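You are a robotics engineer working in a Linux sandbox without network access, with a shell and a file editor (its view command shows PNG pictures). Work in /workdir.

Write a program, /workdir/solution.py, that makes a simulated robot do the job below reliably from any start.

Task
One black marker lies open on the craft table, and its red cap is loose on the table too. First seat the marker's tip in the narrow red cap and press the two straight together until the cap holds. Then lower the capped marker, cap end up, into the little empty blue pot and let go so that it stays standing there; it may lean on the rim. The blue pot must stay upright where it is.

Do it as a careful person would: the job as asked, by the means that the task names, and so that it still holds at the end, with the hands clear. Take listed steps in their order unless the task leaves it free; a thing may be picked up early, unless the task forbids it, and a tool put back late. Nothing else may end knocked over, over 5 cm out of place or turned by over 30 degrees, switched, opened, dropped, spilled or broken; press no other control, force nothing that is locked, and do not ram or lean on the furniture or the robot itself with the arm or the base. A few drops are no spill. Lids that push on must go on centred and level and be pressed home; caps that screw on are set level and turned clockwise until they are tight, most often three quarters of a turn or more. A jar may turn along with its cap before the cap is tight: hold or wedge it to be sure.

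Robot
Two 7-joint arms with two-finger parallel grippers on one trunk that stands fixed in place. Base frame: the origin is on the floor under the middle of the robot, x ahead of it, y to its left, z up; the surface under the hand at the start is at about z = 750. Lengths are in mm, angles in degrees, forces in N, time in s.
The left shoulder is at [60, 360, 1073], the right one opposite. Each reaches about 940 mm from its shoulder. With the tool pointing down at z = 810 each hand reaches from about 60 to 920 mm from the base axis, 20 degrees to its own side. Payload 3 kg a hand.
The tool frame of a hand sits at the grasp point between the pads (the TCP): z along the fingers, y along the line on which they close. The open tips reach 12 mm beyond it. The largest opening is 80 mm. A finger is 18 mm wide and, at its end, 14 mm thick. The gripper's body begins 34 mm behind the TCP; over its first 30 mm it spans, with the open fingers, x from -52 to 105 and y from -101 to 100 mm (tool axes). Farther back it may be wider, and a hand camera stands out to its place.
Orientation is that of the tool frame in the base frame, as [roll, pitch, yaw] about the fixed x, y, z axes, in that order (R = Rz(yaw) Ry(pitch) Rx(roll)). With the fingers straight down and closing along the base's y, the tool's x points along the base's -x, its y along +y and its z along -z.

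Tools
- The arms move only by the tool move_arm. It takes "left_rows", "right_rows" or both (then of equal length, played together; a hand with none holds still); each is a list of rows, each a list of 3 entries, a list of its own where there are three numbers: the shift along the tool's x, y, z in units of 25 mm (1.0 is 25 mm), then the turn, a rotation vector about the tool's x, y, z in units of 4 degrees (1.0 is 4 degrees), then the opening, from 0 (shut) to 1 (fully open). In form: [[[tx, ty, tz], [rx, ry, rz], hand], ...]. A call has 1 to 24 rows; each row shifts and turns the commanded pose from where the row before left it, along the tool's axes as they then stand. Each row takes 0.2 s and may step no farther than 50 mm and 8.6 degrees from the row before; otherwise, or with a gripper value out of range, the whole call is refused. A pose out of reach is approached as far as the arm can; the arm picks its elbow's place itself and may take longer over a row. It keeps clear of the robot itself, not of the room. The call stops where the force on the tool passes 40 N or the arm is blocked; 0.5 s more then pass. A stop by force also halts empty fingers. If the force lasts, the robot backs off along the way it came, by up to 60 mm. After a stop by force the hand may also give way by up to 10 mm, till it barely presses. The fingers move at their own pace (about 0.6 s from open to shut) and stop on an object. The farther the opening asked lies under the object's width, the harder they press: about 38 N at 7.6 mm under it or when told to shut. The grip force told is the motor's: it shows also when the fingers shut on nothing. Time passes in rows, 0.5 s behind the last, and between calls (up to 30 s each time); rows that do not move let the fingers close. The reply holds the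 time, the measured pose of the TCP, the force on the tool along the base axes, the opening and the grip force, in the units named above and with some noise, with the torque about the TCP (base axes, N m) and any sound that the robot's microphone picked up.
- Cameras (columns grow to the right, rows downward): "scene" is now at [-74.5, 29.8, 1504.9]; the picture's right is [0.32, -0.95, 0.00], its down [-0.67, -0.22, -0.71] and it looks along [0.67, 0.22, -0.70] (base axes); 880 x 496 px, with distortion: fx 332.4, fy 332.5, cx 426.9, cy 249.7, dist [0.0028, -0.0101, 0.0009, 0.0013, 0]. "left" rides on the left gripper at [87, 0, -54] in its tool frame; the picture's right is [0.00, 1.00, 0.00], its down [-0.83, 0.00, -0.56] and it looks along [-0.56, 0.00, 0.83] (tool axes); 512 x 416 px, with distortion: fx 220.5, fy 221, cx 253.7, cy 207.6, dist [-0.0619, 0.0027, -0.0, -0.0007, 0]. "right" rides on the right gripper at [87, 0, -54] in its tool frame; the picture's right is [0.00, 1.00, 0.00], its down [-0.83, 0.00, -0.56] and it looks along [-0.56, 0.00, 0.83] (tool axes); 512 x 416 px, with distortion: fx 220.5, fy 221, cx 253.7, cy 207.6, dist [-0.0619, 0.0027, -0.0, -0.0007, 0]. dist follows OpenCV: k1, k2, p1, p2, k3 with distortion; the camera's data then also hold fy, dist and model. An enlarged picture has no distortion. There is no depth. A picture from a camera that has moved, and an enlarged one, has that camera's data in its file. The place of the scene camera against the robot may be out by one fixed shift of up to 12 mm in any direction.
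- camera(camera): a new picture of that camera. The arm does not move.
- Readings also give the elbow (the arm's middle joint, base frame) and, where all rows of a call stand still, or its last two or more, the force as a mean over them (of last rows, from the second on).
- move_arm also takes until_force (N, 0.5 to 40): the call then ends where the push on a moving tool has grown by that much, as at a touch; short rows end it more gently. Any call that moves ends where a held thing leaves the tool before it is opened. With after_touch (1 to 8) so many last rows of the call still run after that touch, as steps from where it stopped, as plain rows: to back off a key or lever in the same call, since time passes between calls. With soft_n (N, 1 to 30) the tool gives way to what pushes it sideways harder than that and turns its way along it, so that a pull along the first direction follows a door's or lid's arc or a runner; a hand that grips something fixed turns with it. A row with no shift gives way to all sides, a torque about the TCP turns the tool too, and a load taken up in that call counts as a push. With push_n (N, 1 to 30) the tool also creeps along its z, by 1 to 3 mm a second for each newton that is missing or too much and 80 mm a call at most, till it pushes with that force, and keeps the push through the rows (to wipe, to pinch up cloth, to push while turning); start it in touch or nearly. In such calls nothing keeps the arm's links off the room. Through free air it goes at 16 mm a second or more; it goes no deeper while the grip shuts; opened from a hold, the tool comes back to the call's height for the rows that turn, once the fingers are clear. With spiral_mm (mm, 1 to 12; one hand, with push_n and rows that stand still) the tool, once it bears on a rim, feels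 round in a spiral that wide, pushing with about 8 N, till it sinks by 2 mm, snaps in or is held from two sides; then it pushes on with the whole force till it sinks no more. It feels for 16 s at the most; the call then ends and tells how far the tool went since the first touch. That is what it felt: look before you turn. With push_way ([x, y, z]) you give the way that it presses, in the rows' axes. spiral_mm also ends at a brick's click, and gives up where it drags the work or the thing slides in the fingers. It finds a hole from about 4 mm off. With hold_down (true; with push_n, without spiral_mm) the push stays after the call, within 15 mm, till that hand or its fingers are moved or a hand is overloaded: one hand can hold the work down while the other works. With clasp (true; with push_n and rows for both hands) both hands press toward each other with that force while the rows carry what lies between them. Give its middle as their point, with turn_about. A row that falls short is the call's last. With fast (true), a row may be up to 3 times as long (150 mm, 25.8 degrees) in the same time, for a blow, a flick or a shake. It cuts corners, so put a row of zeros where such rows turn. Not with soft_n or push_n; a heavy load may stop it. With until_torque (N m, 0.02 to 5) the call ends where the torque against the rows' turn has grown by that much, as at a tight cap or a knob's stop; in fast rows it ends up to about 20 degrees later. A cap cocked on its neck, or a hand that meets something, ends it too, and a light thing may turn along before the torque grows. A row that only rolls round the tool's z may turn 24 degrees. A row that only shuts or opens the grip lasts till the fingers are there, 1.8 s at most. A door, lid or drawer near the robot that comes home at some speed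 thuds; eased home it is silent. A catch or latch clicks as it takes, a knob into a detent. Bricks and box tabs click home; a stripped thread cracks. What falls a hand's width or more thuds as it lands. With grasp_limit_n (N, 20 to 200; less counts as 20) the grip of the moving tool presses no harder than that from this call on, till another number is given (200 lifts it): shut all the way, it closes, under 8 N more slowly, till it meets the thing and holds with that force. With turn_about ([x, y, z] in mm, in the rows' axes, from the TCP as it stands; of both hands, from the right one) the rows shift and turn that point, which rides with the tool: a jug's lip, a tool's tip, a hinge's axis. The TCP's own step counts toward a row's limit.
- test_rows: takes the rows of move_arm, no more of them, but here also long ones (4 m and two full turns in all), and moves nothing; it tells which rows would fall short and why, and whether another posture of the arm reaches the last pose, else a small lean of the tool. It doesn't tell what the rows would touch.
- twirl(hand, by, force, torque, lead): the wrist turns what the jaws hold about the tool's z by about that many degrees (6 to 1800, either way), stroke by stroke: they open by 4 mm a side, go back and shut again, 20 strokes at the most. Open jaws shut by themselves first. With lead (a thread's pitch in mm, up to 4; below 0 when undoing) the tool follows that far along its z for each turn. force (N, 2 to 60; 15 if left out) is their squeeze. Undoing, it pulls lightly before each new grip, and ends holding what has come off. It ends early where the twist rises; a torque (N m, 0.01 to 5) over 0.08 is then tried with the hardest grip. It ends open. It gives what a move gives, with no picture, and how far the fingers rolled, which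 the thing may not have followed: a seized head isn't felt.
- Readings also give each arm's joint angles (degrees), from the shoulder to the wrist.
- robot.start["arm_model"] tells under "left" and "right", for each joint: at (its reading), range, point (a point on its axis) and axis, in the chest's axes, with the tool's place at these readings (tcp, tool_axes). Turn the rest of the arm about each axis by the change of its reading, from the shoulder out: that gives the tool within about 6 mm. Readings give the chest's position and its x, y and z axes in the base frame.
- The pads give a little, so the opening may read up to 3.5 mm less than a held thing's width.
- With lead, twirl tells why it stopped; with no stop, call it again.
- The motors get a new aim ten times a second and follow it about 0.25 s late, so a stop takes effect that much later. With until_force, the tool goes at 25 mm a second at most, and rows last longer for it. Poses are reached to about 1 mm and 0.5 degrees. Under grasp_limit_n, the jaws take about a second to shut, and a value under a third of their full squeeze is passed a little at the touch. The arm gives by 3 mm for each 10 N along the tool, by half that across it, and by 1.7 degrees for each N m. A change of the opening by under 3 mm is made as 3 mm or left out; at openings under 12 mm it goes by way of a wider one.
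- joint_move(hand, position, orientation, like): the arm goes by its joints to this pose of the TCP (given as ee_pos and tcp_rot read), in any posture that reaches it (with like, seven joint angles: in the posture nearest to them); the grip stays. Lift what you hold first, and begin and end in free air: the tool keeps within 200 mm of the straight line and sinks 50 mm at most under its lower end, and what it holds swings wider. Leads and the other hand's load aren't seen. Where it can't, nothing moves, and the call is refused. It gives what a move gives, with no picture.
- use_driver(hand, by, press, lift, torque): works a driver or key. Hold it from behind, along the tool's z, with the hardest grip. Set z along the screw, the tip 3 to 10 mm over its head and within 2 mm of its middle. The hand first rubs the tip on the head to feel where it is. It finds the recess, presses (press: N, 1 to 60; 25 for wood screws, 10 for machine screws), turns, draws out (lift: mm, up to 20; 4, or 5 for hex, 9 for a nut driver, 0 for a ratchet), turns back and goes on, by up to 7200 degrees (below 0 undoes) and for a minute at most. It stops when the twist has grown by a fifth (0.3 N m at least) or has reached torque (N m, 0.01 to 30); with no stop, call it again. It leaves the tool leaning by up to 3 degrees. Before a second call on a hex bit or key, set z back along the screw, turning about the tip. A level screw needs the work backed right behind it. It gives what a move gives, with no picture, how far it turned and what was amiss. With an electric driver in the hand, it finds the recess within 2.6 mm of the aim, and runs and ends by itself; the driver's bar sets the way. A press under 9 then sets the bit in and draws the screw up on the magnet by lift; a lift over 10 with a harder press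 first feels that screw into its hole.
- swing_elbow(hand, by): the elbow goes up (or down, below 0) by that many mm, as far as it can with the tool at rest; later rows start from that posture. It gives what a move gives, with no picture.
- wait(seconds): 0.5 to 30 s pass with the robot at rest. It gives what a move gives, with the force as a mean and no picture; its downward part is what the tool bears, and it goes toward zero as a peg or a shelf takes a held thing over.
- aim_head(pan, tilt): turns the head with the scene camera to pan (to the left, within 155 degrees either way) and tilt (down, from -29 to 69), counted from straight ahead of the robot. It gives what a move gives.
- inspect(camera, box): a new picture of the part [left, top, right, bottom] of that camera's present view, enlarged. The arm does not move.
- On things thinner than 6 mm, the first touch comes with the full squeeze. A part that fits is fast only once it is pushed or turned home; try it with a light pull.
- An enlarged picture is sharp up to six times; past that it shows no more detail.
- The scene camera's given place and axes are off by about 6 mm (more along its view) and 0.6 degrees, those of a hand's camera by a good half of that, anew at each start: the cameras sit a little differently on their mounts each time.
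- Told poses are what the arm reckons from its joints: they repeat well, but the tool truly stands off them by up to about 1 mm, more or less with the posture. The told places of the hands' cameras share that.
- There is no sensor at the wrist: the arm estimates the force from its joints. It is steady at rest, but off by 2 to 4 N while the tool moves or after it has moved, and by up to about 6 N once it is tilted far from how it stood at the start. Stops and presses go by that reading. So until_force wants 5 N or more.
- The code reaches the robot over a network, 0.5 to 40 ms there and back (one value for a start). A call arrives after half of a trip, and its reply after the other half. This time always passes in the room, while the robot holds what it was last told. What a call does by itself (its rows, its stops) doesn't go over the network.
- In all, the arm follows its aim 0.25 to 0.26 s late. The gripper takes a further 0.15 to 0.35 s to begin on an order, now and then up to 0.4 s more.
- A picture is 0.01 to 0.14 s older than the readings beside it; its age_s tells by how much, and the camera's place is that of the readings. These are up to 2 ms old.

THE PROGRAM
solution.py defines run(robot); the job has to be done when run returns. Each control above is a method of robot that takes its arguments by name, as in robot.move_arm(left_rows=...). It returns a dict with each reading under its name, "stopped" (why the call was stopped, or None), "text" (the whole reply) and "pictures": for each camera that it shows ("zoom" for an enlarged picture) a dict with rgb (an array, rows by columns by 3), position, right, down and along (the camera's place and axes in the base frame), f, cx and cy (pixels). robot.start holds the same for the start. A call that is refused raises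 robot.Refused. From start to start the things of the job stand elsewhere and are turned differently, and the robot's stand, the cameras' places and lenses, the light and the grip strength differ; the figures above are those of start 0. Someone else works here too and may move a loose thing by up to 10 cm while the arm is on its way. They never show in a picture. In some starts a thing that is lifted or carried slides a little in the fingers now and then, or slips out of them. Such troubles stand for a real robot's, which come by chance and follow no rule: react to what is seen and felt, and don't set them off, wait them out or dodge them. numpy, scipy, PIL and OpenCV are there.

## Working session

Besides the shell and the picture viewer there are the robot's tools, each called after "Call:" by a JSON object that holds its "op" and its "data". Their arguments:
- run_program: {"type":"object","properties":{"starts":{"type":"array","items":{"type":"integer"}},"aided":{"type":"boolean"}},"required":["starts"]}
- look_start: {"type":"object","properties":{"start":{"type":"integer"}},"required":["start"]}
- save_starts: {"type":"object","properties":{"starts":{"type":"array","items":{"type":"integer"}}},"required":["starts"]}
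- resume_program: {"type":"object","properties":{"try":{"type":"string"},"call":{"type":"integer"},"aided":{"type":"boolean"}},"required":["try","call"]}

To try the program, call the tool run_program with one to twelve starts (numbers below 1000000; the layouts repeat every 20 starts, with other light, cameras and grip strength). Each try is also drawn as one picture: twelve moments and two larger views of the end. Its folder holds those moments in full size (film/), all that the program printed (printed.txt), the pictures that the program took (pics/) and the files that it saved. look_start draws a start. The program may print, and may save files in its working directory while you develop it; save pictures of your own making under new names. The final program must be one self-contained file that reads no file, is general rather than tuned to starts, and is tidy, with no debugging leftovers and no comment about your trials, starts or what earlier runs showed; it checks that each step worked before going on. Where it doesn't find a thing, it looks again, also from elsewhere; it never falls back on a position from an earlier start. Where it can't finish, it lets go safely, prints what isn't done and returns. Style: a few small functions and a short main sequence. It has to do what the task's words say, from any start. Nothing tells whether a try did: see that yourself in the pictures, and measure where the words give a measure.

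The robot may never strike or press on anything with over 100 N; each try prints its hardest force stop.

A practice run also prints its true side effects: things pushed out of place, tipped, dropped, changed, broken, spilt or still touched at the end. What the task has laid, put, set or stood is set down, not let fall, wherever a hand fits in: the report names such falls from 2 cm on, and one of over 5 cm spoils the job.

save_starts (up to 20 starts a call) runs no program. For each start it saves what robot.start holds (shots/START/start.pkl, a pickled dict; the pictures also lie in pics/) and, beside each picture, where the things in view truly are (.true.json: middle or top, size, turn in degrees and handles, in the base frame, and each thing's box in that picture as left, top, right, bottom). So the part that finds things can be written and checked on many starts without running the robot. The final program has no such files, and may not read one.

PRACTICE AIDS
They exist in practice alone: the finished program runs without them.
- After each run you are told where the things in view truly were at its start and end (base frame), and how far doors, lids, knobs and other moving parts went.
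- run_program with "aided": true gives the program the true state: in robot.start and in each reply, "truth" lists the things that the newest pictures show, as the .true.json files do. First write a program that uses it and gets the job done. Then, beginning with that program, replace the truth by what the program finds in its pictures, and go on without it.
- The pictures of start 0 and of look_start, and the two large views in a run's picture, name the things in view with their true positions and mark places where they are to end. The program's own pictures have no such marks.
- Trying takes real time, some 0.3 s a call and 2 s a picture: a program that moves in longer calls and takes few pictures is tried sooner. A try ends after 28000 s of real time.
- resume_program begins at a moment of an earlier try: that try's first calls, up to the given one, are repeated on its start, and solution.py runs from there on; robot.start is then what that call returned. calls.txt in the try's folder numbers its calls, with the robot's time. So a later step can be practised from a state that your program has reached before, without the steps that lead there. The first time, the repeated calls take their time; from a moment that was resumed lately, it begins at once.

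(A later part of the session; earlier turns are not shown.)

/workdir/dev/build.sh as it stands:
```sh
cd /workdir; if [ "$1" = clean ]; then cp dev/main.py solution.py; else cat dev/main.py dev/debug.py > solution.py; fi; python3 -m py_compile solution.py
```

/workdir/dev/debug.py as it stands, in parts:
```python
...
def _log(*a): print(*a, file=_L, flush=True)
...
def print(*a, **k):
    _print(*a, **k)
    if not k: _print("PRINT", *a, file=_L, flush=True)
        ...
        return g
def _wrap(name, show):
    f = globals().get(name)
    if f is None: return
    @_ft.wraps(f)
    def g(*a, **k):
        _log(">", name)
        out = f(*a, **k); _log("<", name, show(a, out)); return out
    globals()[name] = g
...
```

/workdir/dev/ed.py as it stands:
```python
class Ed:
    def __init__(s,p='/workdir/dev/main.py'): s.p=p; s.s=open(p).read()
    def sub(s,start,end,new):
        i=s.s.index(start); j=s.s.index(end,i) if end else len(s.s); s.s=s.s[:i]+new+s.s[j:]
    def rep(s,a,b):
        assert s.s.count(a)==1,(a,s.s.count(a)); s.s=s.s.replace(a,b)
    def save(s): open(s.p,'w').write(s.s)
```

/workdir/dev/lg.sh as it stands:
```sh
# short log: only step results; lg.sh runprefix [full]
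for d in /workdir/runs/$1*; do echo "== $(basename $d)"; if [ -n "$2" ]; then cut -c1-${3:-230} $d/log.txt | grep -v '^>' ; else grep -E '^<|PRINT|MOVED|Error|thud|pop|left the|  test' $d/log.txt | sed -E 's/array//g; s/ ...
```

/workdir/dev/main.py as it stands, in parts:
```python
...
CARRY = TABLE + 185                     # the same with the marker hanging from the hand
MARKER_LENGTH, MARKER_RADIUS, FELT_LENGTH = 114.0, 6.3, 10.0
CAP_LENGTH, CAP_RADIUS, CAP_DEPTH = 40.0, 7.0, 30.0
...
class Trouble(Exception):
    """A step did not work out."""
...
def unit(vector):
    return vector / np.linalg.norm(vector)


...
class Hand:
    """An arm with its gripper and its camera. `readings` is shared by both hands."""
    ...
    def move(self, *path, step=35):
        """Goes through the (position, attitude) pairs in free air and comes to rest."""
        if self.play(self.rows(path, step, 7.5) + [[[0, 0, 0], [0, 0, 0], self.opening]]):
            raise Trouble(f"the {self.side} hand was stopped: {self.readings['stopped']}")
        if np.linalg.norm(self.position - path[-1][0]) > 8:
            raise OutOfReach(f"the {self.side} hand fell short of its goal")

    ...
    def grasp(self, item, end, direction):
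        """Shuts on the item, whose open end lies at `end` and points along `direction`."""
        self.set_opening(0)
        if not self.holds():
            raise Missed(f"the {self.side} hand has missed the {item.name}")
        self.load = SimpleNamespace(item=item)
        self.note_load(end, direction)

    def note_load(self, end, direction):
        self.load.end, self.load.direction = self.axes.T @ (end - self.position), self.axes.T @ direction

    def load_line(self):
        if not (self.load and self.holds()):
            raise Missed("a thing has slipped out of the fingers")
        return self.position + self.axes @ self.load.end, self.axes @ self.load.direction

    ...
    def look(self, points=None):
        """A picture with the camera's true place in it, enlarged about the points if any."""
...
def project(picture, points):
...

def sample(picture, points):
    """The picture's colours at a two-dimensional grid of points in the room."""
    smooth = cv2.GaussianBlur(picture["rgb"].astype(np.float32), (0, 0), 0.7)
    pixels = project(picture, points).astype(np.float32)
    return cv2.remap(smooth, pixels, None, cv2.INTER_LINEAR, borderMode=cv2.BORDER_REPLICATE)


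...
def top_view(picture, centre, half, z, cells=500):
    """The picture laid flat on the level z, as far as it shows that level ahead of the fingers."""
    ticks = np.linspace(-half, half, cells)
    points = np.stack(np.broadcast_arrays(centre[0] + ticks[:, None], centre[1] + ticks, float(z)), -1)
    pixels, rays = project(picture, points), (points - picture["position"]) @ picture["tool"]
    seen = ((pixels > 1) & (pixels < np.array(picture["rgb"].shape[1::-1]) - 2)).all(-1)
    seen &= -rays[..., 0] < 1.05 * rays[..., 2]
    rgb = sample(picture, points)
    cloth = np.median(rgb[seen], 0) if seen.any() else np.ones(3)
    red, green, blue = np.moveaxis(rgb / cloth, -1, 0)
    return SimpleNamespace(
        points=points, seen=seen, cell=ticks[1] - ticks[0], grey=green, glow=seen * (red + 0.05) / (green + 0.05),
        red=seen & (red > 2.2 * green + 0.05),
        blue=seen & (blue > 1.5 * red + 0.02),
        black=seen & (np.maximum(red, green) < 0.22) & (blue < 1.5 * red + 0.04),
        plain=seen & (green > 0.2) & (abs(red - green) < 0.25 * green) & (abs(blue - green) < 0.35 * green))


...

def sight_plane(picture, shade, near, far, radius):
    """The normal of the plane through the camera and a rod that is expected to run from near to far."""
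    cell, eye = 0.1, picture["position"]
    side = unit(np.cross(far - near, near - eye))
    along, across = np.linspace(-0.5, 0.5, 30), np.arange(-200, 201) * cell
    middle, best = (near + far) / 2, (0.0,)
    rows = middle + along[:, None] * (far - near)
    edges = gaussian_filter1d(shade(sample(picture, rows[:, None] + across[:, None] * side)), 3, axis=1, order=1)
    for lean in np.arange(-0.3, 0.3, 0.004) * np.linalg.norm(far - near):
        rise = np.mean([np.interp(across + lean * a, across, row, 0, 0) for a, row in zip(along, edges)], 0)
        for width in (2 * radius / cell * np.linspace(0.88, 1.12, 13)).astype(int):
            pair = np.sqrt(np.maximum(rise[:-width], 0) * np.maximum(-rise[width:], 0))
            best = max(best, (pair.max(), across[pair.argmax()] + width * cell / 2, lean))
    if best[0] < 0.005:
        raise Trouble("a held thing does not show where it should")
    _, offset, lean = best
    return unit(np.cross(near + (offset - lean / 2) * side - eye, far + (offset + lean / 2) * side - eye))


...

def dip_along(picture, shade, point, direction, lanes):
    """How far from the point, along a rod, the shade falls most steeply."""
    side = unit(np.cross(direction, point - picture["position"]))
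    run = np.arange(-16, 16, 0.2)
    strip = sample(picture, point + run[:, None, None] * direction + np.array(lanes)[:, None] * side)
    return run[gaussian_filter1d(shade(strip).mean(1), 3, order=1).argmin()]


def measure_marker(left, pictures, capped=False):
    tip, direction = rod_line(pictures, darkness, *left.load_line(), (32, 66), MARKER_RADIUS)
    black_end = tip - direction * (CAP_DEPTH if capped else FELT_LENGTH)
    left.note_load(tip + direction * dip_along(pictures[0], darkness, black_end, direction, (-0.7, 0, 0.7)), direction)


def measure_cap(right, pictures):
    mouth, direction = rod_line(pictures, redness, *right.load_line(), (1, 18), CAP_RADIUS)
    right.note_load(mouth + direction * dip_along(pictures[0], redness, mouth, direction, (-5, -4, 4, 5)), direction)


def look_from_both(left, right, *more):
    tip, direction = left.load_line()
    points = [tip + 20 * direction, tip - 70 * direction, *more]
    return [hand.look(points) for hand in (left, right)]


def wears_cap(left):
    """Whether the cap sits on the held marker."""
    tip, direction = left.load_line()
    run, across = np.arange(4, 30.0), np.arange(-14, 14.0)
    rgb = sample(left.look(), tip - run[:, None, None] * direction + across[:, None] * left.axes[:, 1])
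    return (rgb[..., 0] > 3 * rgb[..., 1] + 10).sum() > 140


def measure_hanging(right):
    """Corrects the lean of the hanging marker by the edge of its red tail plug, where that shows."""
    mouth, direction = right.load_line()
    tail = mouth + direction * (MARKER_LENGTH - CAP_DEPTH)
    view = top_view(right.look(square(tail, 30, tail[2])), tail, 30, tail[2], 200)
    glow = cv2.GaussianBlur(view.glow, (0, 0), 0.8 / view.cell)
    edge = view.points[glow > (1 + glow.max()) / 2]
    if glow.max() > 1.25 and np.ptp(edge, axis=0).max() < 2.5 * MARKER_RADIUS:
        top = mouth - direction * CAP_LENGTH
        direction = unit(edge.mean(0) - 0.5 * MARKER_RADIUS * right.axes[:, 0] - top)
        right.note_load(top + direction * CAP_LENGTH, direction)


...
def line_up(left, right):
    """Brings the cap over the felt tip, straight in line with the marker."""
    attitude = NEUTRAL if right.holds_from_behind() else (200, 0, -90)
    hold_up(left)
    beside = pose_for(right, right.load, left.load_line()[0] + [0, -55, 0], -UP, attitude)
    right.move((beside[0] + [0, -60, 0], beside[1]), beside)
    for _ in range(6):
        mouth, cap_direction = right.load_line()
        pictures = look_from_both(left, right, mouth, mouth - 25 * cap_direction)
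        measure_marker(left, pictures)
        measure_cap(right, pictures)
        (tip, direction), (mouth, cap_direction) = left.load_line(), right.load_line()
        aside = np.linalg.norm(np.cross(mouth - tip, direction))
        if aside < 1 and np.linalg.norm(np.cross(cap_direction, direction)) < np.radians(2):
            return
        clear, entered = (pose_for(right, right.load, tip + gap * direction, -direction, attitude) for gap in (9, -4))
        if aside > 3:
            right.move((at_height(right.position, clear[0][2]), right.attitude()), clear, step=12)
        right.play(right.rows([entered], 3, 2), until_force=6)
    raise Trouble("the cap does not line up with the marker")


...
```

View /tmp/m.png

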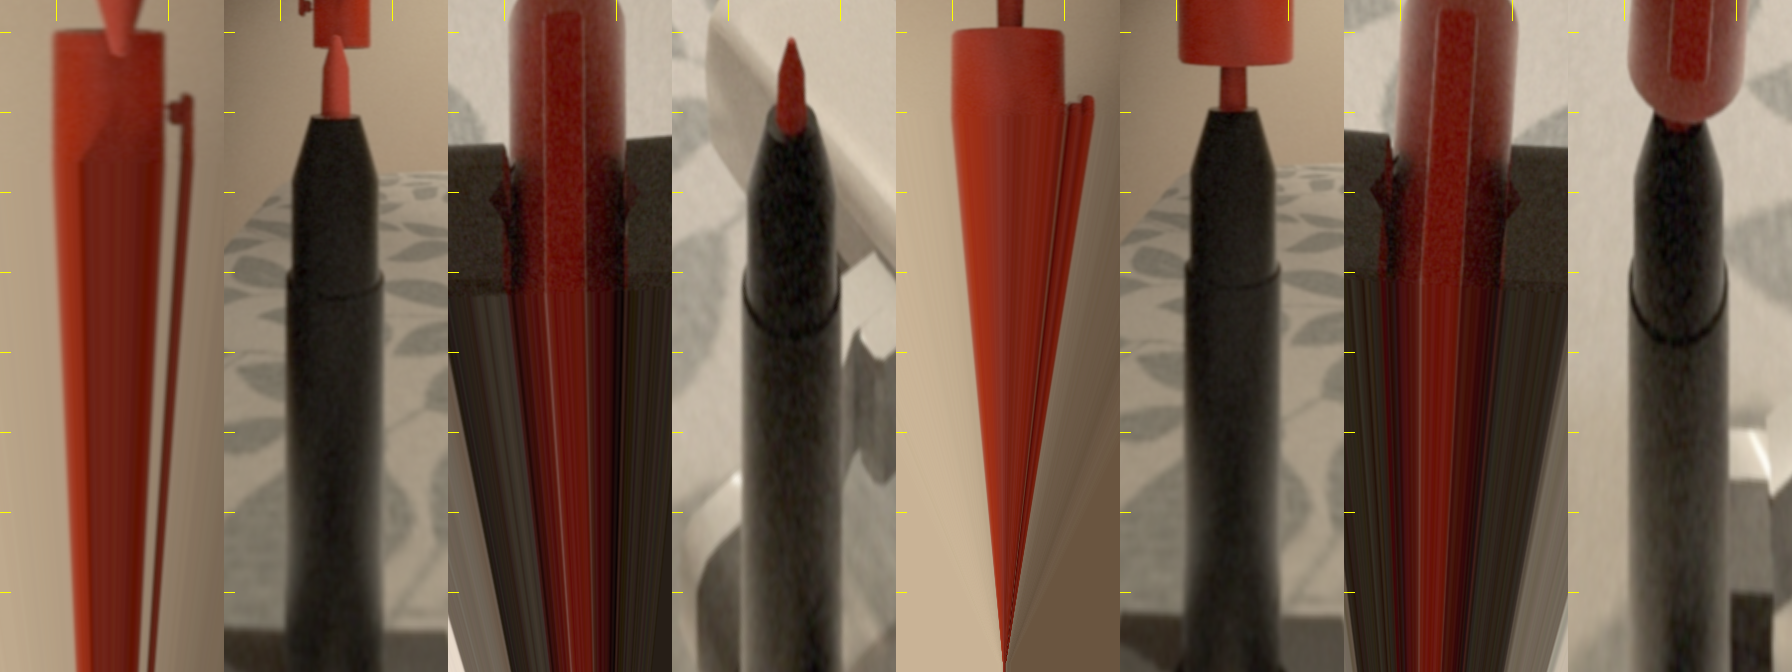

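```bash
cd /workdir/dev && python3 - <<'E'
from ed import Ed
e=Ed()
e.rep('''def sample(picture, points):''','''def in_view(picture, points):
    pixels = project(picture, points)
    return ((pixels > 1) & (pixels < np.array(picture["rgb"].shape[1::-1]) - 2)).all(-1)


def sample(picture, points):''')
e.sub('    pixels, rays = project(picture, points), (points','    rgb = sample(picture, points)','''    rays = (points - picture["position"]) @ picture["tool"]
    seen = in_view(picture, points) & (-rays[..., 0] < 1.05 * rays[..., 2])
''')
e.sub('def sight_plane(','def dip_along(','''def sight_plane(picture, shade, near, far, radius, leans):
    """The normal of the plane through the camera and a rod that is expected to run from near to far."""
    cell, eye = 0.1, picture["position"]
    side = unit(np.cross(far - near, near - eye))
    along, across = np.linspace(-0.5, 0.5, 30), np.arange(-200, 201) * cell
    points = (near + far) / 2 + along[:, None, None] * (far - near) + across[:, None] * side
    edges = gaussian_filter1d(shade(sample(picture, points)), 3, axis=1, order=1) * in_view(picture, points)
    best = (0.0,)
    for lean in leans * np.linalg.norm(far - near):
        rise = np.mean([np.interp(across + lean * a, across, row, 0, 0) for a, row in zip(along, edges)], 0)
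        for width in (2 * radius / cell * np.linspace(0.88, 1.12, 13)).astype(int):
            pair = np.sqrt(np.maximum(rise[:-width], 0) * np.maximum(-rise[width:], 0))
            best = max(best, (pair.max(), across[pair.argmax()] + width * cell / 2, lean))
    if best[0] < 0.004:
        raise Trouble("a held thing does not show where it should")
    _, offset, lean = best
    return unit(np.cross(near + (offset - lean / 2) * side - eye, far + (offset + lean / 2) * side - eye))


def rod_line(hand, pictures, shade, span, radius):
    """The held rod's end and direction, corrected sideways by both cameras, within `span` of that end.

    The pads keep the rod square to their closing line, so only the other hand's camera can see it lean.
    """
    end, direction = hand.load_line()
    for _ in range(2):
        near, far = (end - direction * distance for distance in span)
        normals, levels = [], []
        for side, picture in pictures.items():
            leans = np.zeros(1) if side == hand.side else np.arange(-0.3, 0.3, 0.004)
            normals.append(sight_plane(picture, shade, near, far, radius, leans))
            levels.append(normals[-1] @ picture["position"])
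        crossing = unit(np.cross(*normals))
        if abs(crossing @ direction) < 0.9:
            raise Trouble("the two cameras disagree about a held thing")
        direction = crossing * np.sign(crossing @ direction)
        end = np.linalg.solve([*normals, direction], [*levels, direction @ end])
    return end, direction


''')
e.sub('def measure_marker(','def wears_cap(','''def measure_marker(left, pictures, capped=False):
    tip, direction = rod_line(left, pictures, darkness, (33, 66), MARKER_RADIUS)
    black_end = tip - direction * (CAP_DEPTH if capped else FELT_LENGTH)
    slide = dip_along(pictures["left"], darkness, black_end, direction, (-0.7, 0, 0.7))
    left.note_load(tip + slide * direction, direction)


def measure_cap(right, pictures):
    mouth, direction = rod_line(right, pictures, redness, (1, 15), CAP_RADIUS)
    slide = dip_along(pictures["left"], redness, mouth, direction, (-5, -4, 4, 5))
    right.note_load(mouth + slide * direction, direction)


def look_from_both(left, right, *more):
    tip, direction = left.load_line()
    points = [tip + 20 * direction, tip - 70 * direction, *more]
    return {hand.side: hand.look(points) for hand in (left, right)}


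''')
e.rep('''        self.note_load(end, direction)

    def note_load''','''        self.note_load(end, direction)
        self.load.end[1] = self.load.direction[1] = 0       # the pads centre it

    def note_load''')
e.rep('''    for _ in range(6):
        mouth, cap_direction''','''    for slack in (1, 1, 1, 1.5, 2, 2.5):
        mouth, cap_direction''')
e.rep("if aside < 1 and np.linalg.norm(np.cross(cap_direction, direction)) < np.radians(2):","if aside < slack and np.linalg.norm(np.cross(cap_direction, direction)) < np.radians(2 * slack):")
e.rep("for gap in (9, -4))","for gap in (9, -5))")
e.rep("MARKER_LENGTH, MARKER_RADIUS, FELT_LENGTH = 114.0, 6.3, 10.0","MARKER_LENGTH, MARKER_RADIUS, FELT_LENGTH = 114.0, 6.1, 10.0")
e.save()
E
cat > /tmp/t.py <<'E'
import sys,pickle,glob; sys.path.insert(0,'/workdir/dev')
from main import *
np.set_printoptions(precision=1,suppress=True)
ims=[];ims2=[]
for f in sorted(glob.glob('/workdir/runs/01[23]*/pics.pkl')):
    P=pickle.load(open(f,'rb'))
    Z=[p for p in P if p['side']=='right' and p['pts'] is not None and p['load'] is not None]
    p=Z[-2]; mouth,d=p['tcp']+p['tool']@p['load'][0], p['tool']@p['load'][1]
    tail=mouth+d*84
    v=top_view(p,tail,30,tail[2],200)
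    g=cv2.GaussianBlur(v.glow,(0,0),0.8/v.cell); edge=v.points[g>(1+g.max())/2]
    print(f[-20:],round(g.max(),2),np.ptp(edge,axis=0),edge.mean(0)-tail,'truth-pred',np.array(p['truth']['red marker']['centre'])-(mouth+d*27))
    im=np.clip(sample(p,v.points),0,255).astype(np.uint8)[...,::-1]
    gg=np.clip((g-0.8)*255,0,255).astype(np.uint8)
    q=Z[-1]; pot=np.array(q['truth']['painted mini pot']['centre'])+[0,0,20.]
    w=top_view(q,pot,40,790,200); print('   blue',w.blue[np.linalg.norm(w.points-pot,axis=2)<19.5].mean())
    ims.append(np.vstack([im,np.dstack([gg]*3),np.clip(sample(q,w.points),0,255).astype(np.uint8)[...,::-1],np.dstack([w.blue*255]*3).astype(np.uint8)]))
cv2.imwrite('/tmp/m.png',np.hstack(ims))
E
python3 /tmp/t.py
```

```text
/012_start0/pics.pkl 1.25 [3.  7.5 0. ] [-1.5 -0.4  0. ] truth-pred [-0.6 -1.4  3.4]
   blue 0.8999187432286024
/013_start1/pics.pkl 1.36 [2.7 6.9 0. ] [-3.3  6.  -0. ] truth-pred [0.6 3.8 1.2]
   blue 0.7888678223185266
/013_start2/pics.pkl 1.28 [2.7 7.8 0. ] [-2.1 -0.9  0. ] truth-pred [-0.8 -0.2  3.1]
   blue 0.8311213434452871
/013_start3/pics.pkl 1.29 [2.4 7.2 0. ] [-3.8 -0.1 -0. ] truth-pred [-1.7  0.5  1.7]
   blue 0.8694474539544962
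/013_start5/pics.pkl 1.3 [2.4 7.2 0. ] [-7.4 -4.3  0. ] truth-pred [-1.  -1.2  0.6]
   blue 0.7563651137594799
/013_start6/pics.pkl 1.25 [2.4 7.2 0. ] [-3.8 -0.7  0. ] truth-pred [-1.3  0.   1.4]
   blue 0.855498374864572
/013_start7/pics.pkl 1.33 [2.7 6.9 0. ] [-0.4  0.4  0. ] truth-pred [ 0.5 -1.5  1.9]
   blue 0.8796045503791983
```

View /tmp/m.png

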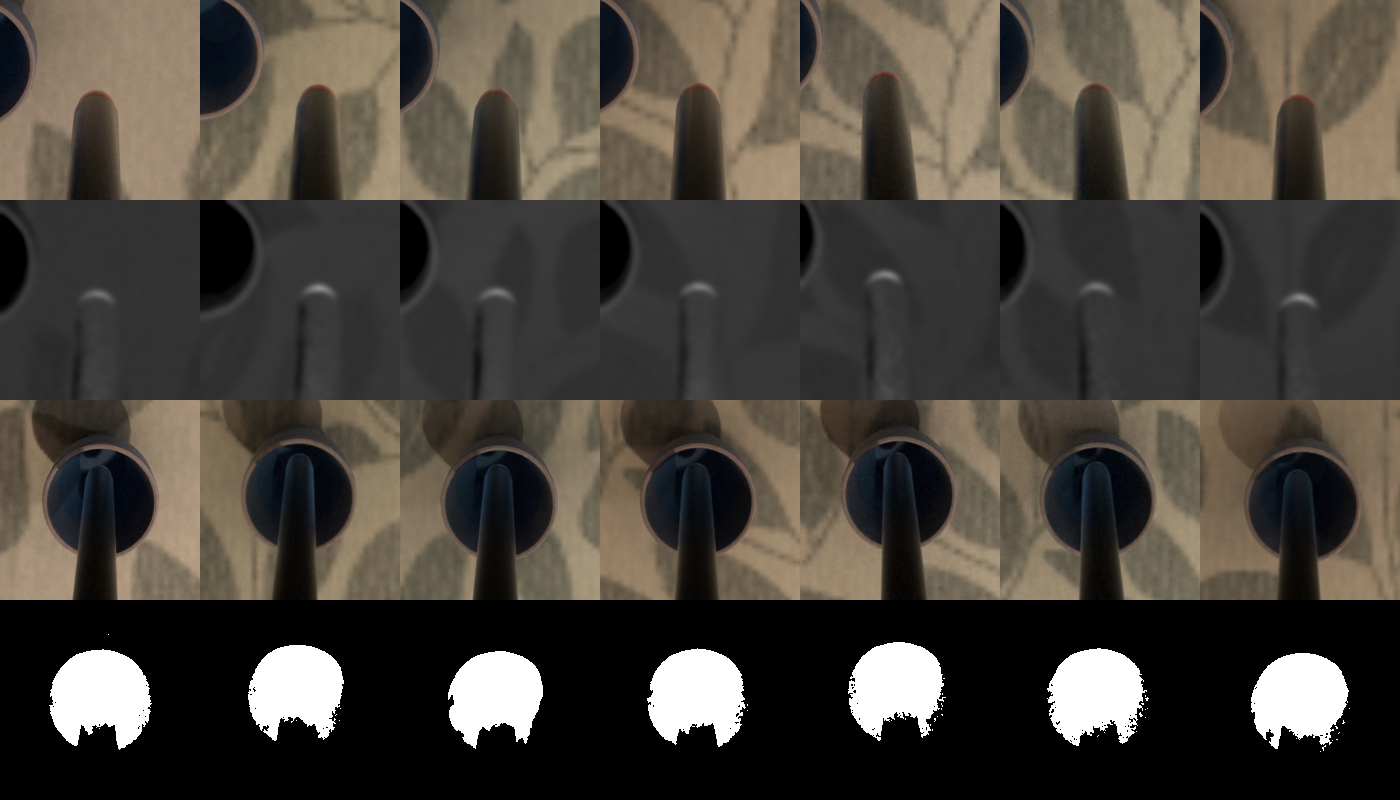

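```bash
cd /workdir/dev && python3 - <<'E'
from ed import Ed
e=Ed()
e.rep("if glow.max() > 1.25 and","if glow.max() > 1.15 and")
e.save()
d=Ed('/workdir/dev/debug.py')
d.rep('''        out = f(*a, **k); _log("<", name, show(a, out)); return out''','''        _fault(">" + name)
        out = f(*a, **k); _log("<", name, show(a, out)); _fault("<" + name); return out''')
d.rep('''def _wrap(name, show):''','''_POTS = [(624,-182),(503,-348),(634,-211),(722,-227),(739,-186),(656,-245),(680,-288),(494,-414),(489,-145),(491,-238),(597,-270),(580,-126),(607,-198),(701,-167),(494,-168),(501,-251),(655,-370),(506,-378),(568,-263),(407,-377)]
_H = {}; _C = {}
_init = Hand.__init__
def _dbg_init(self, *a): _init(self, *a); _H[self.side] = self
Hand.__init__ = _dbg_init
def _fault(at):
    if "painted mini pot" not in _T: return
    if "L" not in _C: _C["L"] = int(np.argmin(np.linalg.norm(np.array(_POTS) - _T["painted mini pot"]["centre"][:2], axis=1)))
    _C[at] = _C.get(at, 0) + 1
    for when, nth, side, what in FAULTS.get(_C["L"], ()):
        if when == at and nth == _C[at]:
            h = _H[side]; _log("  PRINT FAULT", at, side, what)
            if what == "drop":
                for o in (0.45, 0): h.robot.move_arm(**{side + "_rows": [[[0, 0, 0], [0, 0, 0], o]]})
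                r = h.robot.move_arm(**{side + "_rows": [[[0, 0, 0], [0, 0, 0], 0]]}); h.readings.update(r)
            elif what == "toss":
                h.robot.move_arm(**{side + "_rows": [[[0, 0.5 * s, 0], [0, 0, 0], o] for s, o in ((1, 0), (1, 0.45), (1, 0.45), (1, 0.45), (-2, 0.45), (-2, 0.45))]})
                r = h.robot.move_arm(**{side + "_rows": [[[0, 0, 0], [0, 0, 0], 0]]}); h.readings.update(r)
            else:
                R = Rotation.from_euler("y", what[2], degrees=True)
                h.load.end = R.apply(h.load.end) + [what[0], 0, what[1]]; h.load.direction = R.apply(h.load.direction)
def _wrap(name, show):''')
d.save()
open('build.sh','w').write('cd /workdir; if [ "$1" = clean ]; then cp dev/main.py solution.py; elif [ "$1" = faults ]; then cat dev/main.py dev/faults.py dev/debug.py > solution.py; else (cat dev/main.py; echo "FAULTS = {}"; cat dev/debug.py) > solution.py; fi; python3 -m py_compile solution.py\n')
open('faults.py','w').write('''
FAULTS = {
 8: [(">line_up", 1, "right", "toss")],
 9: [("<hold_up", 1, "left", "drop")],
 10: [(">measure_hanging", 1, "right", "drop")],
 11: [("<line_up", 1, "right", "drop")],
}
''')
E
sh build.sh faults
```

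```text
(no output)
```

Call:
{"op": "run_program", "data": {"starts": [8,9,10,11], "aided": true}}

```text
start 8: the program ran to its end; ended at 148 s after 110 calls; force stops 0; side effects: none; picture: runs/014_start8/film.png
truly, at the start (base frame, mm): red marker middle [420.0, 57.0, 756.0], turned 180.0 degrees; painted mini pot middle [489.0, -145.0, 770.0], turned -120.0 degrees; lemon yellow marker cap middle [680.0, 243.0, 838.0], turned -175.0 degrees; grey marker cap middle [693.0, 214.0, 845.0], turned -116.0 degrees; statice sprig middle [641.0, 149.0, 793.0], turned 180.0 degrees; bunny tail middle [654.0, 173.0, 799.0], turned 180.0 degrees; red marker cap middle [418.0, 150.0, 770.0], turned 180.0 degrees; white marker cap middle [688.0, 269.0, 839.0], turned 165.0 degrees; royal blue marker cap middle [716.0, 236.0, 858.0], turned 3.0 degrees; mint marker cap middle [706.0, 198.0, 842.0], turned -126.0 degrees; small cotton boll middle [637.0, 159.0, 788.0], turned 180.0 degrees; lilac marker cap middle [720.0, 224.0, 858.0], turned 160.0 degrees; cotton boll middle [648.0, 187.0, 791.0], turned 180.0 degrees; straw flower middle [670.0, 154.0, 799.0], turned 180.0 degrees; seed head middle [656.0, 146.0, 794.0], turned 180.0 degrees; ivory marker cap middle [728.0, 246.0, 857.0], turned 30.0 degrees
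truly, at the end (base frame, mm): red marker middle [510.0, -142.0, 802.0], turned -3.0 degrees; painted mini pot middle [489.0, -145.0, 770.0], turned -120.0 degrees; red marker cap middle [534.0, -138.0, 843.0], turned -177.0 degrees; clay-filled pot middle [679.0, 417.0, 770.0], turned 30.0 degrees; white marker cap middle [688.0, 269.0, 839.0], turned 165.0 degrees; lemon yellow marker cap middle [680.0, 243.0, 838.0], turned -175.0 degrees; pale pink marker cap middle [712.0, 286.0, 840.0], turned 7.0 degrees; petrol marker cap middle [733.0, 295.0, 839.0], turned 38.0 degrees; glitter tube middle [730.0, 347.0, 758.0], turned -167.0 degrees; statice sprig middle [641.0, 149.0, 793.0], turned 180.0 degrees; steel dish middle [729.0, 348.0, 756.0], turned 180.0 degrees; cotton boll middle [648.0, 187.0, 791.0], turned 180.0 degrees; grey marker cap middle [693.0, 214.0, 845.0], turned -116.0 degrees; petrol marker middle [717.0, 272.0, 802.0], turned 38.0 degrees; clay-filled pot middle [753.0, 432.0, 770.0], turned -40.0 degrees; pale pink marker middle [706.0, 259.0, 802.0], turned 7.0 degrees
Trouble: a thing has slipped out of the fingers.
The capped marker stands in the blue pot.

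start 9: the program ran to its end; ended at 164 s after 114 calls; force stops 0; side effects: none; picture: runs/014_start9/film.png
truly, at the start (base frame, mm): red marker middle [520.0, 57.0, 756.0], turned 180.0 degrees; painted mini pot middle [491.0, -238.0, 770.0], turned -160.0 degrees; lemon yellow marker cap middle [780.0, 243.0, 838.0], turned -175.0 degrees; red marker cap middle [518.0, 150.0, 770.0], turned 180.0 degrees; grey marker cap middle [793.0, 214.0, 845.0], turned -116.0 degrees; white marker cap middle [788.0, 269.0, 839.0], turned 165.0 degrees; royal blue marker cap middle [816.0, 236.0, 858.0], turned 3.0 degrees; lilac marker cap middle [820.0, 223.0, 858.0], turned 160.0 degrees; mint marker cap middle [806.0, 198.0, 842.0], turned -126.0 degrees; ivory marker cap middle [828.0, 246.0, 857.0], turned 30.0 degrees; bunny tail middle [754.0, 173.0, 799.0], turned 180.0 degrees; statice sprig middle [741.0, 149.0, 793.0], turned 180.0 degrees; pale pink marker cap middle [812.0, 286.0, 840.0], turned 7.0 degrees; cotton boll middle [748.0, 187.0, 791.0], turned 180.0 degrees; small cotton boll middle [737.0, 159.0, 788.0], turned 180.0 degrees; straw flower middle [770.0, 154.0, 799.0], turned 180.0 degrees
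truly, at the end (base frame, mm): red marker middle [493.0, -238.0, 811.0], turned -60.0 degrees; painted mini pot middle [491.0, -238.0, 770.0], turned -160.0 degrees; red marker cap middle [491.0, -238.0, 858.0], turned 180.0 degrees; clay-filled pot middle [779.0, 417.0, 770.0], turned 30.0 degrees; clay-filled pot middle [800.0, 492.0, 770.0], turned 180.0 degrees; white marker cap middle [788.0, 269.0, 839.0], turned 165.0 degrees; lemon yellow marker cap middle [780.0, 243.0, 838.0], turned -175.0 degrees; pale pink marker cap middle [812.0, 286.0, 840.0], turned 7.0 degrees; cotton boll middle [748.0, 187.0, 791.0], turned 180.0 degrees; sponge middle [675.0, 740.0, 766.0]; small cotton boll middle [737.0, 159.0, 788.0], turned 180.0 degrees; grey marker cap middle [793.0, 214.0, 845.0], turned -116.0 degrees; bunny tail middle [754.0, 173.0, 799.0], turned 180.0 degrees; petrol marker cap middle [833.0, 295.0, 839.0], turned 38.0 degrees; paper blossom middle [775.0, 191.0, 793.0], turned 180.0 degrees; glitter tube middle [830.0, 347.0, 758.0], turned -167.0 degrees
Trouble: a thing has slipped out of the fingers.
The capped marker stands in the blue pot.

start 10: the program ran to its end; ended at 228 s after 161 calls; force stops 0; side effects: none; picture: runs/014_start10/film.png
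truly, at the start (base frame, mm): red marker middle [520.0, 57.0, 756.0], turned -180.0 degrees; painted mini pot middle [597.0, -270.0, 770.0], turned -101.0 degrees; red marker cap middle [518.0, 150.0, 770.0], turned 180.0 degrees; statice sprig middle [741.0, 149.0, 793.0], turned 180.0 degrees; small cotton boll middle [737.0, 159.0, 788.0], turned 180.0 degrees; bunny tail middle [754.0, 173.0, 799.0], turned -180.0 degrees; lemon yellow marker cap middle [780.0, 243.0, 838.0], turned -175.0 degrees; grey marker cap middle [793.0, 214.0, 845.0], turned -116.0 degrees; cotton boll middle [748.0, 188.0, 791.0], turned -180.0 degrees; seed head middle [756.0, 146.0, 794.0], turned 180.0 degrees; straw flower middle [770.0, 154.0, 799.0], turned -180.0 degrees; white marker cap middle [787.0, 269.0, 839.0], turned 165.0 degrees; mint marker cap middle [806.0, 198.0, 842.0], turned -126.0 degrees; royal blue marker cap middle [815.0, 236.0, 858.0], turned 3.0 degrees; lilac marker cap middle [819.0, 224.0, 858.0], turned 160.0 degrees; berry sprig middle [777.0, 165.0, 795.0], turned 180.0 degrees
truly, at the end (base frame, mm): red marker middle [617.0, -264.0, 802.0], turned -84.0 degrees; painted mini pot middle [596.0, -271.0, 770.0], turned -101.0 degrees; red marker cap middle [641.0, -254.0, 841.0], turned 93.0 degrees; clay-filled pot middle [778.0, 418.0, 770.0], turned 30.0 degrees; clay-filled pot middle [800.0, 492.0, 770.0], turned 180.0 degrees; white marker cap middle [787.0, 269.0, 839.0], turned 165.0 degrees; lemon yellow marker cap middle [780.0, 243.0, 838.0], turned -175.0 degrees; pale pink marker cap middle [811.0, 286.0, 840.0], turned 7.0 degrees; cotton boll middle [748.0, 188.0, 791.0], turned -180.0 degrees; small cotton boll middle [737.0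, 159.0, 788.0], turned 180.0 degrees; grey marker cap middle [793.0, 214.0, 845.0], turned -116.0 degrees; bunny tail middle [754.0, 173.0, 799.0], turned -180.0 degrees; petrol marker cap middle [833.0, 295.0, 839.0], turned 38.0 degrees; paper blossom middle [775.0, 191.0, 793.0], turned 180.0 degrees; glitter tube middle [830.0, 347.0, 758.0], turned -167.0 degrees; steel dish middle [829.0, 348.0, 756.0], turned -180.0 degrees
Trouble: a thing has slipped out of the fingers.
The capped marker stands in the blue pot.

start 11: the program ran to its end; ended at 141 s after 103 calls; force stops 0; side effects: none; picture: runs/014_start11/film.png
truly, at the start (base frame, mm): red marker middle [470.0, 107.0, 756.0], turned 180.0 degrees; painted mini pot middle [580.0, -126.0, 770.0], turned -120.0 degrees; lemon yellow marker cap middle [730.0, 293.0, 838.0], turned -175.0 degrees; white marker cap middle [738.0, 319.0, 839.0], turned 165.0 degrees; red marker cap middle [468.0, 200.0, 770.0], turned 180.0 degrees; grey marker cap middle [743.0, 264.0, 845.0], turned -116.0 degrees; royal blue marker cap middle [766.0, 286.0, 858.0], turned 3.0 degrees; pale pink marker cap middle [762.0, 336.0, 840.0], turned 7.0 degrees; cotton boll middle [698.0, 237.0, 791.0], turned 180.0 degrees; bunny tail middle [704.0, 223.0, 799.0], turned 180.0 degrees; lilac marker cap middle [770.0, 274.0, 858.0], turned 160.0 degrees; ivory marker cap middle [778.0, 296.0, 857.0], turned 30.0 degrees; mint marker cap middle [756.0, 248.0, 842.0], turned -126.0 degrees; small cotton boll middle [687.0, 209.0, 788.0], turned 180.0 degrees; statice sprig middle [691.0, 199.0, 793.0], turned 180.0 degrees; paper blossom middle [725.0, 241.0, 793.0], turned 180.0 degrees
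truly, at the end (base frame, mm): red marker middle [591.0, -108.0, 802.0], turned 8.0 degrees; painted mini pot middle [580.0, -126.0, 770.0], turned -120.0 degrees; red marker cap middle [603.0, -85.0, 842.0], turned -174.0 degrees; clay-filled pot middle [729.0, 467.0, 770.0], turned 30.0 degrees; white marker cap middle [738.0, 319.0, 839.0], turned 165.0 degrees; lemon yellow marker cap middle [730.0, 293.0, 838.0], turned -175.0 degrees; cotton boll middle [698.0, 237.0, 791.0], turned 180.0 degrees; pale pink marker cap middle [762.0, 336.0, 840.0], turned 7.0 degrees; statice sprig middle [691.0, 199.0, 793.0], turned 180.0 degrees; seed head middle [706.0, 196.0, 794.0], turned 180.0 degrees; small cotton boll middle [687.0, 209.0, 788.0], turned 180.0 degrees; grey marker cap middle [743.0, 264.0, 845.0], turned -116.0 degrees; bunny tail middle [704.0, 223.0, 799.0], turned 180.0 degrees; clay-filled pot middle [750.0, 542.0, 770.0], turned 180.0 degrees; straw flower middle [720.0, 204.0, 799.0], turned 180.0 degrees; paper blossom middle [725.0, 241.0, 793.0], turned 180.0 degrees
Trouble: a thing has slipped out of the fingers.
The capped marker stands in the blue pot.
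```

```bash
cd /workdir && cat > dev/sl.sh <<'E'
sh /workdir/dev/lg.sh $1 | grep -vE 'calibrate|measure_|hold_up|surround' | sed -E "s/pot\[[^]]*\][^ ]* //; s/\(\{'centre': //; s/'direction'://; s/\(None, //; s/[()']//g; s/marker\[/m[/; s/, /,/g" | cut -c1-${2:-150}
E
sh dev/sl.sh 014
```

```text
== 014_start10
< study_pot [ 596.7,-269.7,790. ]},m[520,57,756]y-180t90 cap[518,150,770]y180t0
< study_marker [519.6,54.4,756.1], [ 0.,1.,-0.]},m[520,57,756]y-180t90 cap[518,150,770]y180t0
< pick m[519,58,844]y179t90 cap[518,150,770]y180t0
< wears_cap False,m[519,58,844]y179t90 cap[518,150,770]y180t0
< study_cap [519.2,150.8,790. ], [-0.,-0.,-1.]},m[422,430,891]y-90t90 cap[518,150,770]y180t0
< study_cap [519.1,150.7,790. ], [-0.,-0.,-1.]},m[422,431,891]y-90t90 cap[518,150,770]y180t0
< pick m[422,430,891]y-90t90 cap[519,151,839]y-180t0
< line_up m[490,4,878]y3t1 cap[488,2,950]y180t2
< press_on m[490,5,872]y3t2 cap[489,4,919]y-180t2
< hand_over m[488,3,877]y3t2 cap[488,3,924]y-180t2
< study_pot [ 596.8,-270. ,790. ]},m[594,-225,876]y3t2 cap[594,-225,923]y-180t2
PRINT Trouble: a thing has slipped out of the fingers.
< withdraw m[654,-218,757]y-78t89 cap[701,-213,759]y100t89
< stands_in_pot False,m[654,-218,757]y-78t89 cap[701,-213,759]y100t89
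 test left hand would fall short: row 2 row 2: the arm would meet the other arm; short by 49.0 mm and 0.0 degrees; no clear posture reaches the last p
 test left hand would fall short: row 2 row 2: the arm would meet the other arm; short by 49.0 mm and 9.0 degrees; no clear posture reaches the last p
 test left hand would fall short: row 2 row 2: the arm would meet the other arm; short by 49.0 mm and 9.0 degrees; no clear posture reaches the last p
< study_marker [ 642.7,-219.3,756.1], [ 1. ,0.1,-0. ]},m[654,-218,757]y-78t89 cap[701,-213,759]y100t89
< pick m[654,-218,843]y-81t90 cap[701,-212,845]y98t90
< put_down m[472,-14,757]y150t89 cap[445,-53,759]y-32t89
< study_marker [479.3,-4.4,756.1], [-0.6,-0.8,0. ]},m[472,-14,757]y150t89 cap[445,-53,759]y-32t89
< study_marker [479.4,-3.8,756.1], [-0.6,-0.8,0. ]},m[472,-14,757]y150t89 cap[445,-53,759]y-32t89
< pick m[472,-14,844]y-35t90 cap[444,-52,846]y146t90
< wears_cap True,m[472,-14,844]y-35t90 cap[444,-52,846]y146t90
< take_over m[490,4,879]y-83t1 cap[490,5,926]y94t1
< hand_over m[489,4,881]y-82t1 cap[489,5,928]y95t1
< study_pot [ 595.8,-270.5,790. ]},m[597,-228,881]y-83t1 cap[597,-227,928]y94t1
< lower_into_pot m[617,-264,802]y-84t34 cap[641,-254,841]y93t34
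< stands_in_pot True,m[617,-264,802]y-84t34 cap[641,-254,841]y93t34
PRINT The capped marker stands in the blue pot.
== 014_start11
< study_pot [ 580.5,-127.1,790. ]},m[470,107,756]y180t90 cap[468,200,770]y180t0
< study_marker [469.2,103.1,756.1], [0.,1.,0.]},m[470,107,756]y180t90 cap[468,200,770]y180t0
< pick m[469,107,843]y179t90 cap[468,200,770]y180t0
< wears_cap False,m[469,107,843]y179t90 cap[468,200,770]y180t0
< study_cap [470.4,200.2,790. ], [-0.,-0.,-1.]},m[419,430,895]y-90t90 cap[468,200,770]y180t0
< pick m[419,430,894]y-90t90 cap[468,200,838]y180t0
< line_up m[489,3,879]y3t0 cap[487,4,950]y180t1
 PRINT FAULT <line_up right drop
PRINT Trouble: a thing has slipped out of the fingers.
< withdraw m[451,424,930]y3t0 cap[450,424,978]y179t0
< wears_cap True,m[452,424,930]y3t0 cap[450,424,978]y179t0
< take_over m[490,2,880]y3t1 cap[488,1,928]y-179t0
< press_on m[490,2,871]y3t0 cap[489,2,919]y-180t1
< hand_over m[490,1,880]y3t0 cap[488,1,927]y-180t0
< study_pot [ 580. ,-126.6,790. ]},m[580,-82,881]y3t0 cap[579,-82,928]y-180t0
< lower_into_pot m[591,-108,802]y8t34 cap[603,-85,842]y-174t34
< stands_in_pot True,m[591,-108,802]y8t34 cap[603,-85,842]y-174t34
PRINT The capped marker stands in the blue pot.
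== 014_start8
< study_pot [ 489.4,-145.3,790. ]},m[420,57,756]y180t90 cap[418,150,770]y180t0
< study_marker [420.3,55.5,756.1], [0.,1.,0.]},m[420,57,756]y180t90 cap[418,150,770]y180t0
< pick m[420,57,842]y179t90 cap[418,150,770]y180t0
< wears_cap False,m[420,57,842]y179t90 cap[418,150,770]y180t0
< study_cap [420.3,150.1,790. ], [-0.,-0.,-1.]},m[421,431,890]y-90t92 cap[418,150,770]y180t0
< pick m[421,430,890]y-90t92 cap[418,151,838]y-180t1
 PRINT FAULT >line_up right toss
 #55 t70.8 r n6 uf [490.6,-99.5,930.5] [-179.9,0.4,-179.7] F [-0.5,2.0,0.4] w 11.2 36.0 g 0.0 q [ 6 5 25 136 -4 39 34] thud 
PRINT Trouble: a thing has slipped out of the fingers.
< withdraw m[451,421,924]y-5t1 cap[489,-64,770]y-180t0
< wears_cap False,m[450,421,924]y-5t1 cap[489,-64,770]y-180t0
< study_cap [490.5,-63.7,790. ], [-0.,-0.,-1.]},m[449,421,924]y-5t1 cap[489,-64,770]y-180t0
< pick m[449,421,924]y-5t1 cap[488,-63,839]y-179t1
< line_up m[490,1,872]y-5t1 cap[488,1,944]y-180t1
< press_on m[490,2,863]y-5t1 cap[489,2,910]y-180t1
< hand_over m[489,1,877]y-5t0 cap[487,1,924]y180t0
< study_pot [ 489.2,-145. ,790. ]},m[489,-100,878]y-5t0 cap[487,-100,925]y180t0
< lower_into_pot m[510,-142,802]y-3t33 cap[534,-138,843]y-177t33
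< stands_in_pot True,m[510,-142,802]y-3t33 cap[534,-138,843]y-177t33
PRINT The capped marker stands in the blue pot.
== 014_start9
< study_pot [ 492.3,-237.5,790. ]},m[520,57,756]y180t90 cap[518,150,770]y180t0
< study_marker [518.7,54.2,756.1], [0.,1.,0.]},m[520,57,756]y180t90 cap[518,150,770]y180t0
< pick m[519,57,842]y179t90 cap[518,150,770]y180t0
< wears_cap False,m[519,57,842]y179t90 cap[518,150,770]y180t0
< study_cap [520.7,151.2,790. ], [-0.,-0.,-1.]},m[420,431,894]y-90t90 cap[518,150,770]y180t0
< study_cap [520.4,150.9,790. ], [-0.,-0.,-1.]},m[420,430,894]y-90t90 cap[518,150,770]y180t0
< pick m[420,430,894]y-90t90 cap[519,150,838]y180t1
PRINT Trouble: a thing has slipped out of the fingers.
< withdraw m[539,-31,756]y56t90 cap[479,-239,923]y180t0
< study_marker [536.3,-31.2,756.1], [ 0.8,-0.6,-0. ]},m[539,-31,756]y56t90 cap[478,-241,924]y179t0
< pick m[538,-32,845]y57t90 cap[478,-240,924]y180t0
< wears_cap False,m[538,-32,845]y57t90 cap[478,-240,924]y180t0
< line_up m[490,5,879]y-60t0 cap[488,6,951]y180t1
< press_on m[490,6,874]y-60t1 cap[489,6,921]y180t1
< hand_over m[489,6,876]y-60t1 cap[488,6,923]y180t1
< study_pot [ 492.3,-237.3,790. ]},m[491,-193,877]y-60t1 cap[490,-193,924]y180t1
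< lower_into_pot m[493,-238,811]y-60t0 cap[491,-238,858]y180t0
< stands_in_pot True,m[493,-238,811]y-60t0 cap[491,-238,858]y180t0
PRINT The capped marker stands in the blue pot.
```

```bash
cd /workdir/dev && python3 - <<'E'
from ed import Ed
d=Ed('/workdir/dev/debug.py')
d.rep('''            elif what == "toss":''','''            elif what[0] == "tilt":
                h.move((h.position + [0, what[3], 0], (what[1], 0, what[2])))
                for o in (0.45, 0, 0): r = h.robot.move_arm(**{side + "_rows": [[[0, 0, 0], [0, 0, 0], o]]})
                h.readings.update(r)
            elif what == "toss":''')
d.save()
open('faults.py','w').write('''
FAULTS = {
 12: [(">line_up", 1, "right", ("tilt", 180, 50, 80))],
 13: [(">line_up", 1, "right", ("tilt", 260, -50, 60))],
 14: [(">line_up", 1, "right", (3, -3, 8)), ("<hold_up", 1, "left", (4, 3, -7)), (">measure_hanging", 1, "right", (0, 0, 7))],
 15: [(">line_up", 1, "right", (-3, 3, -8)), ("<hold_up", 1, "left", (-5, -3, 7)), (">measure_hanging", 1, "right", (0, -3, -8))],
}
''')
E
sh build.sh faults
```

```text
(no output)
```

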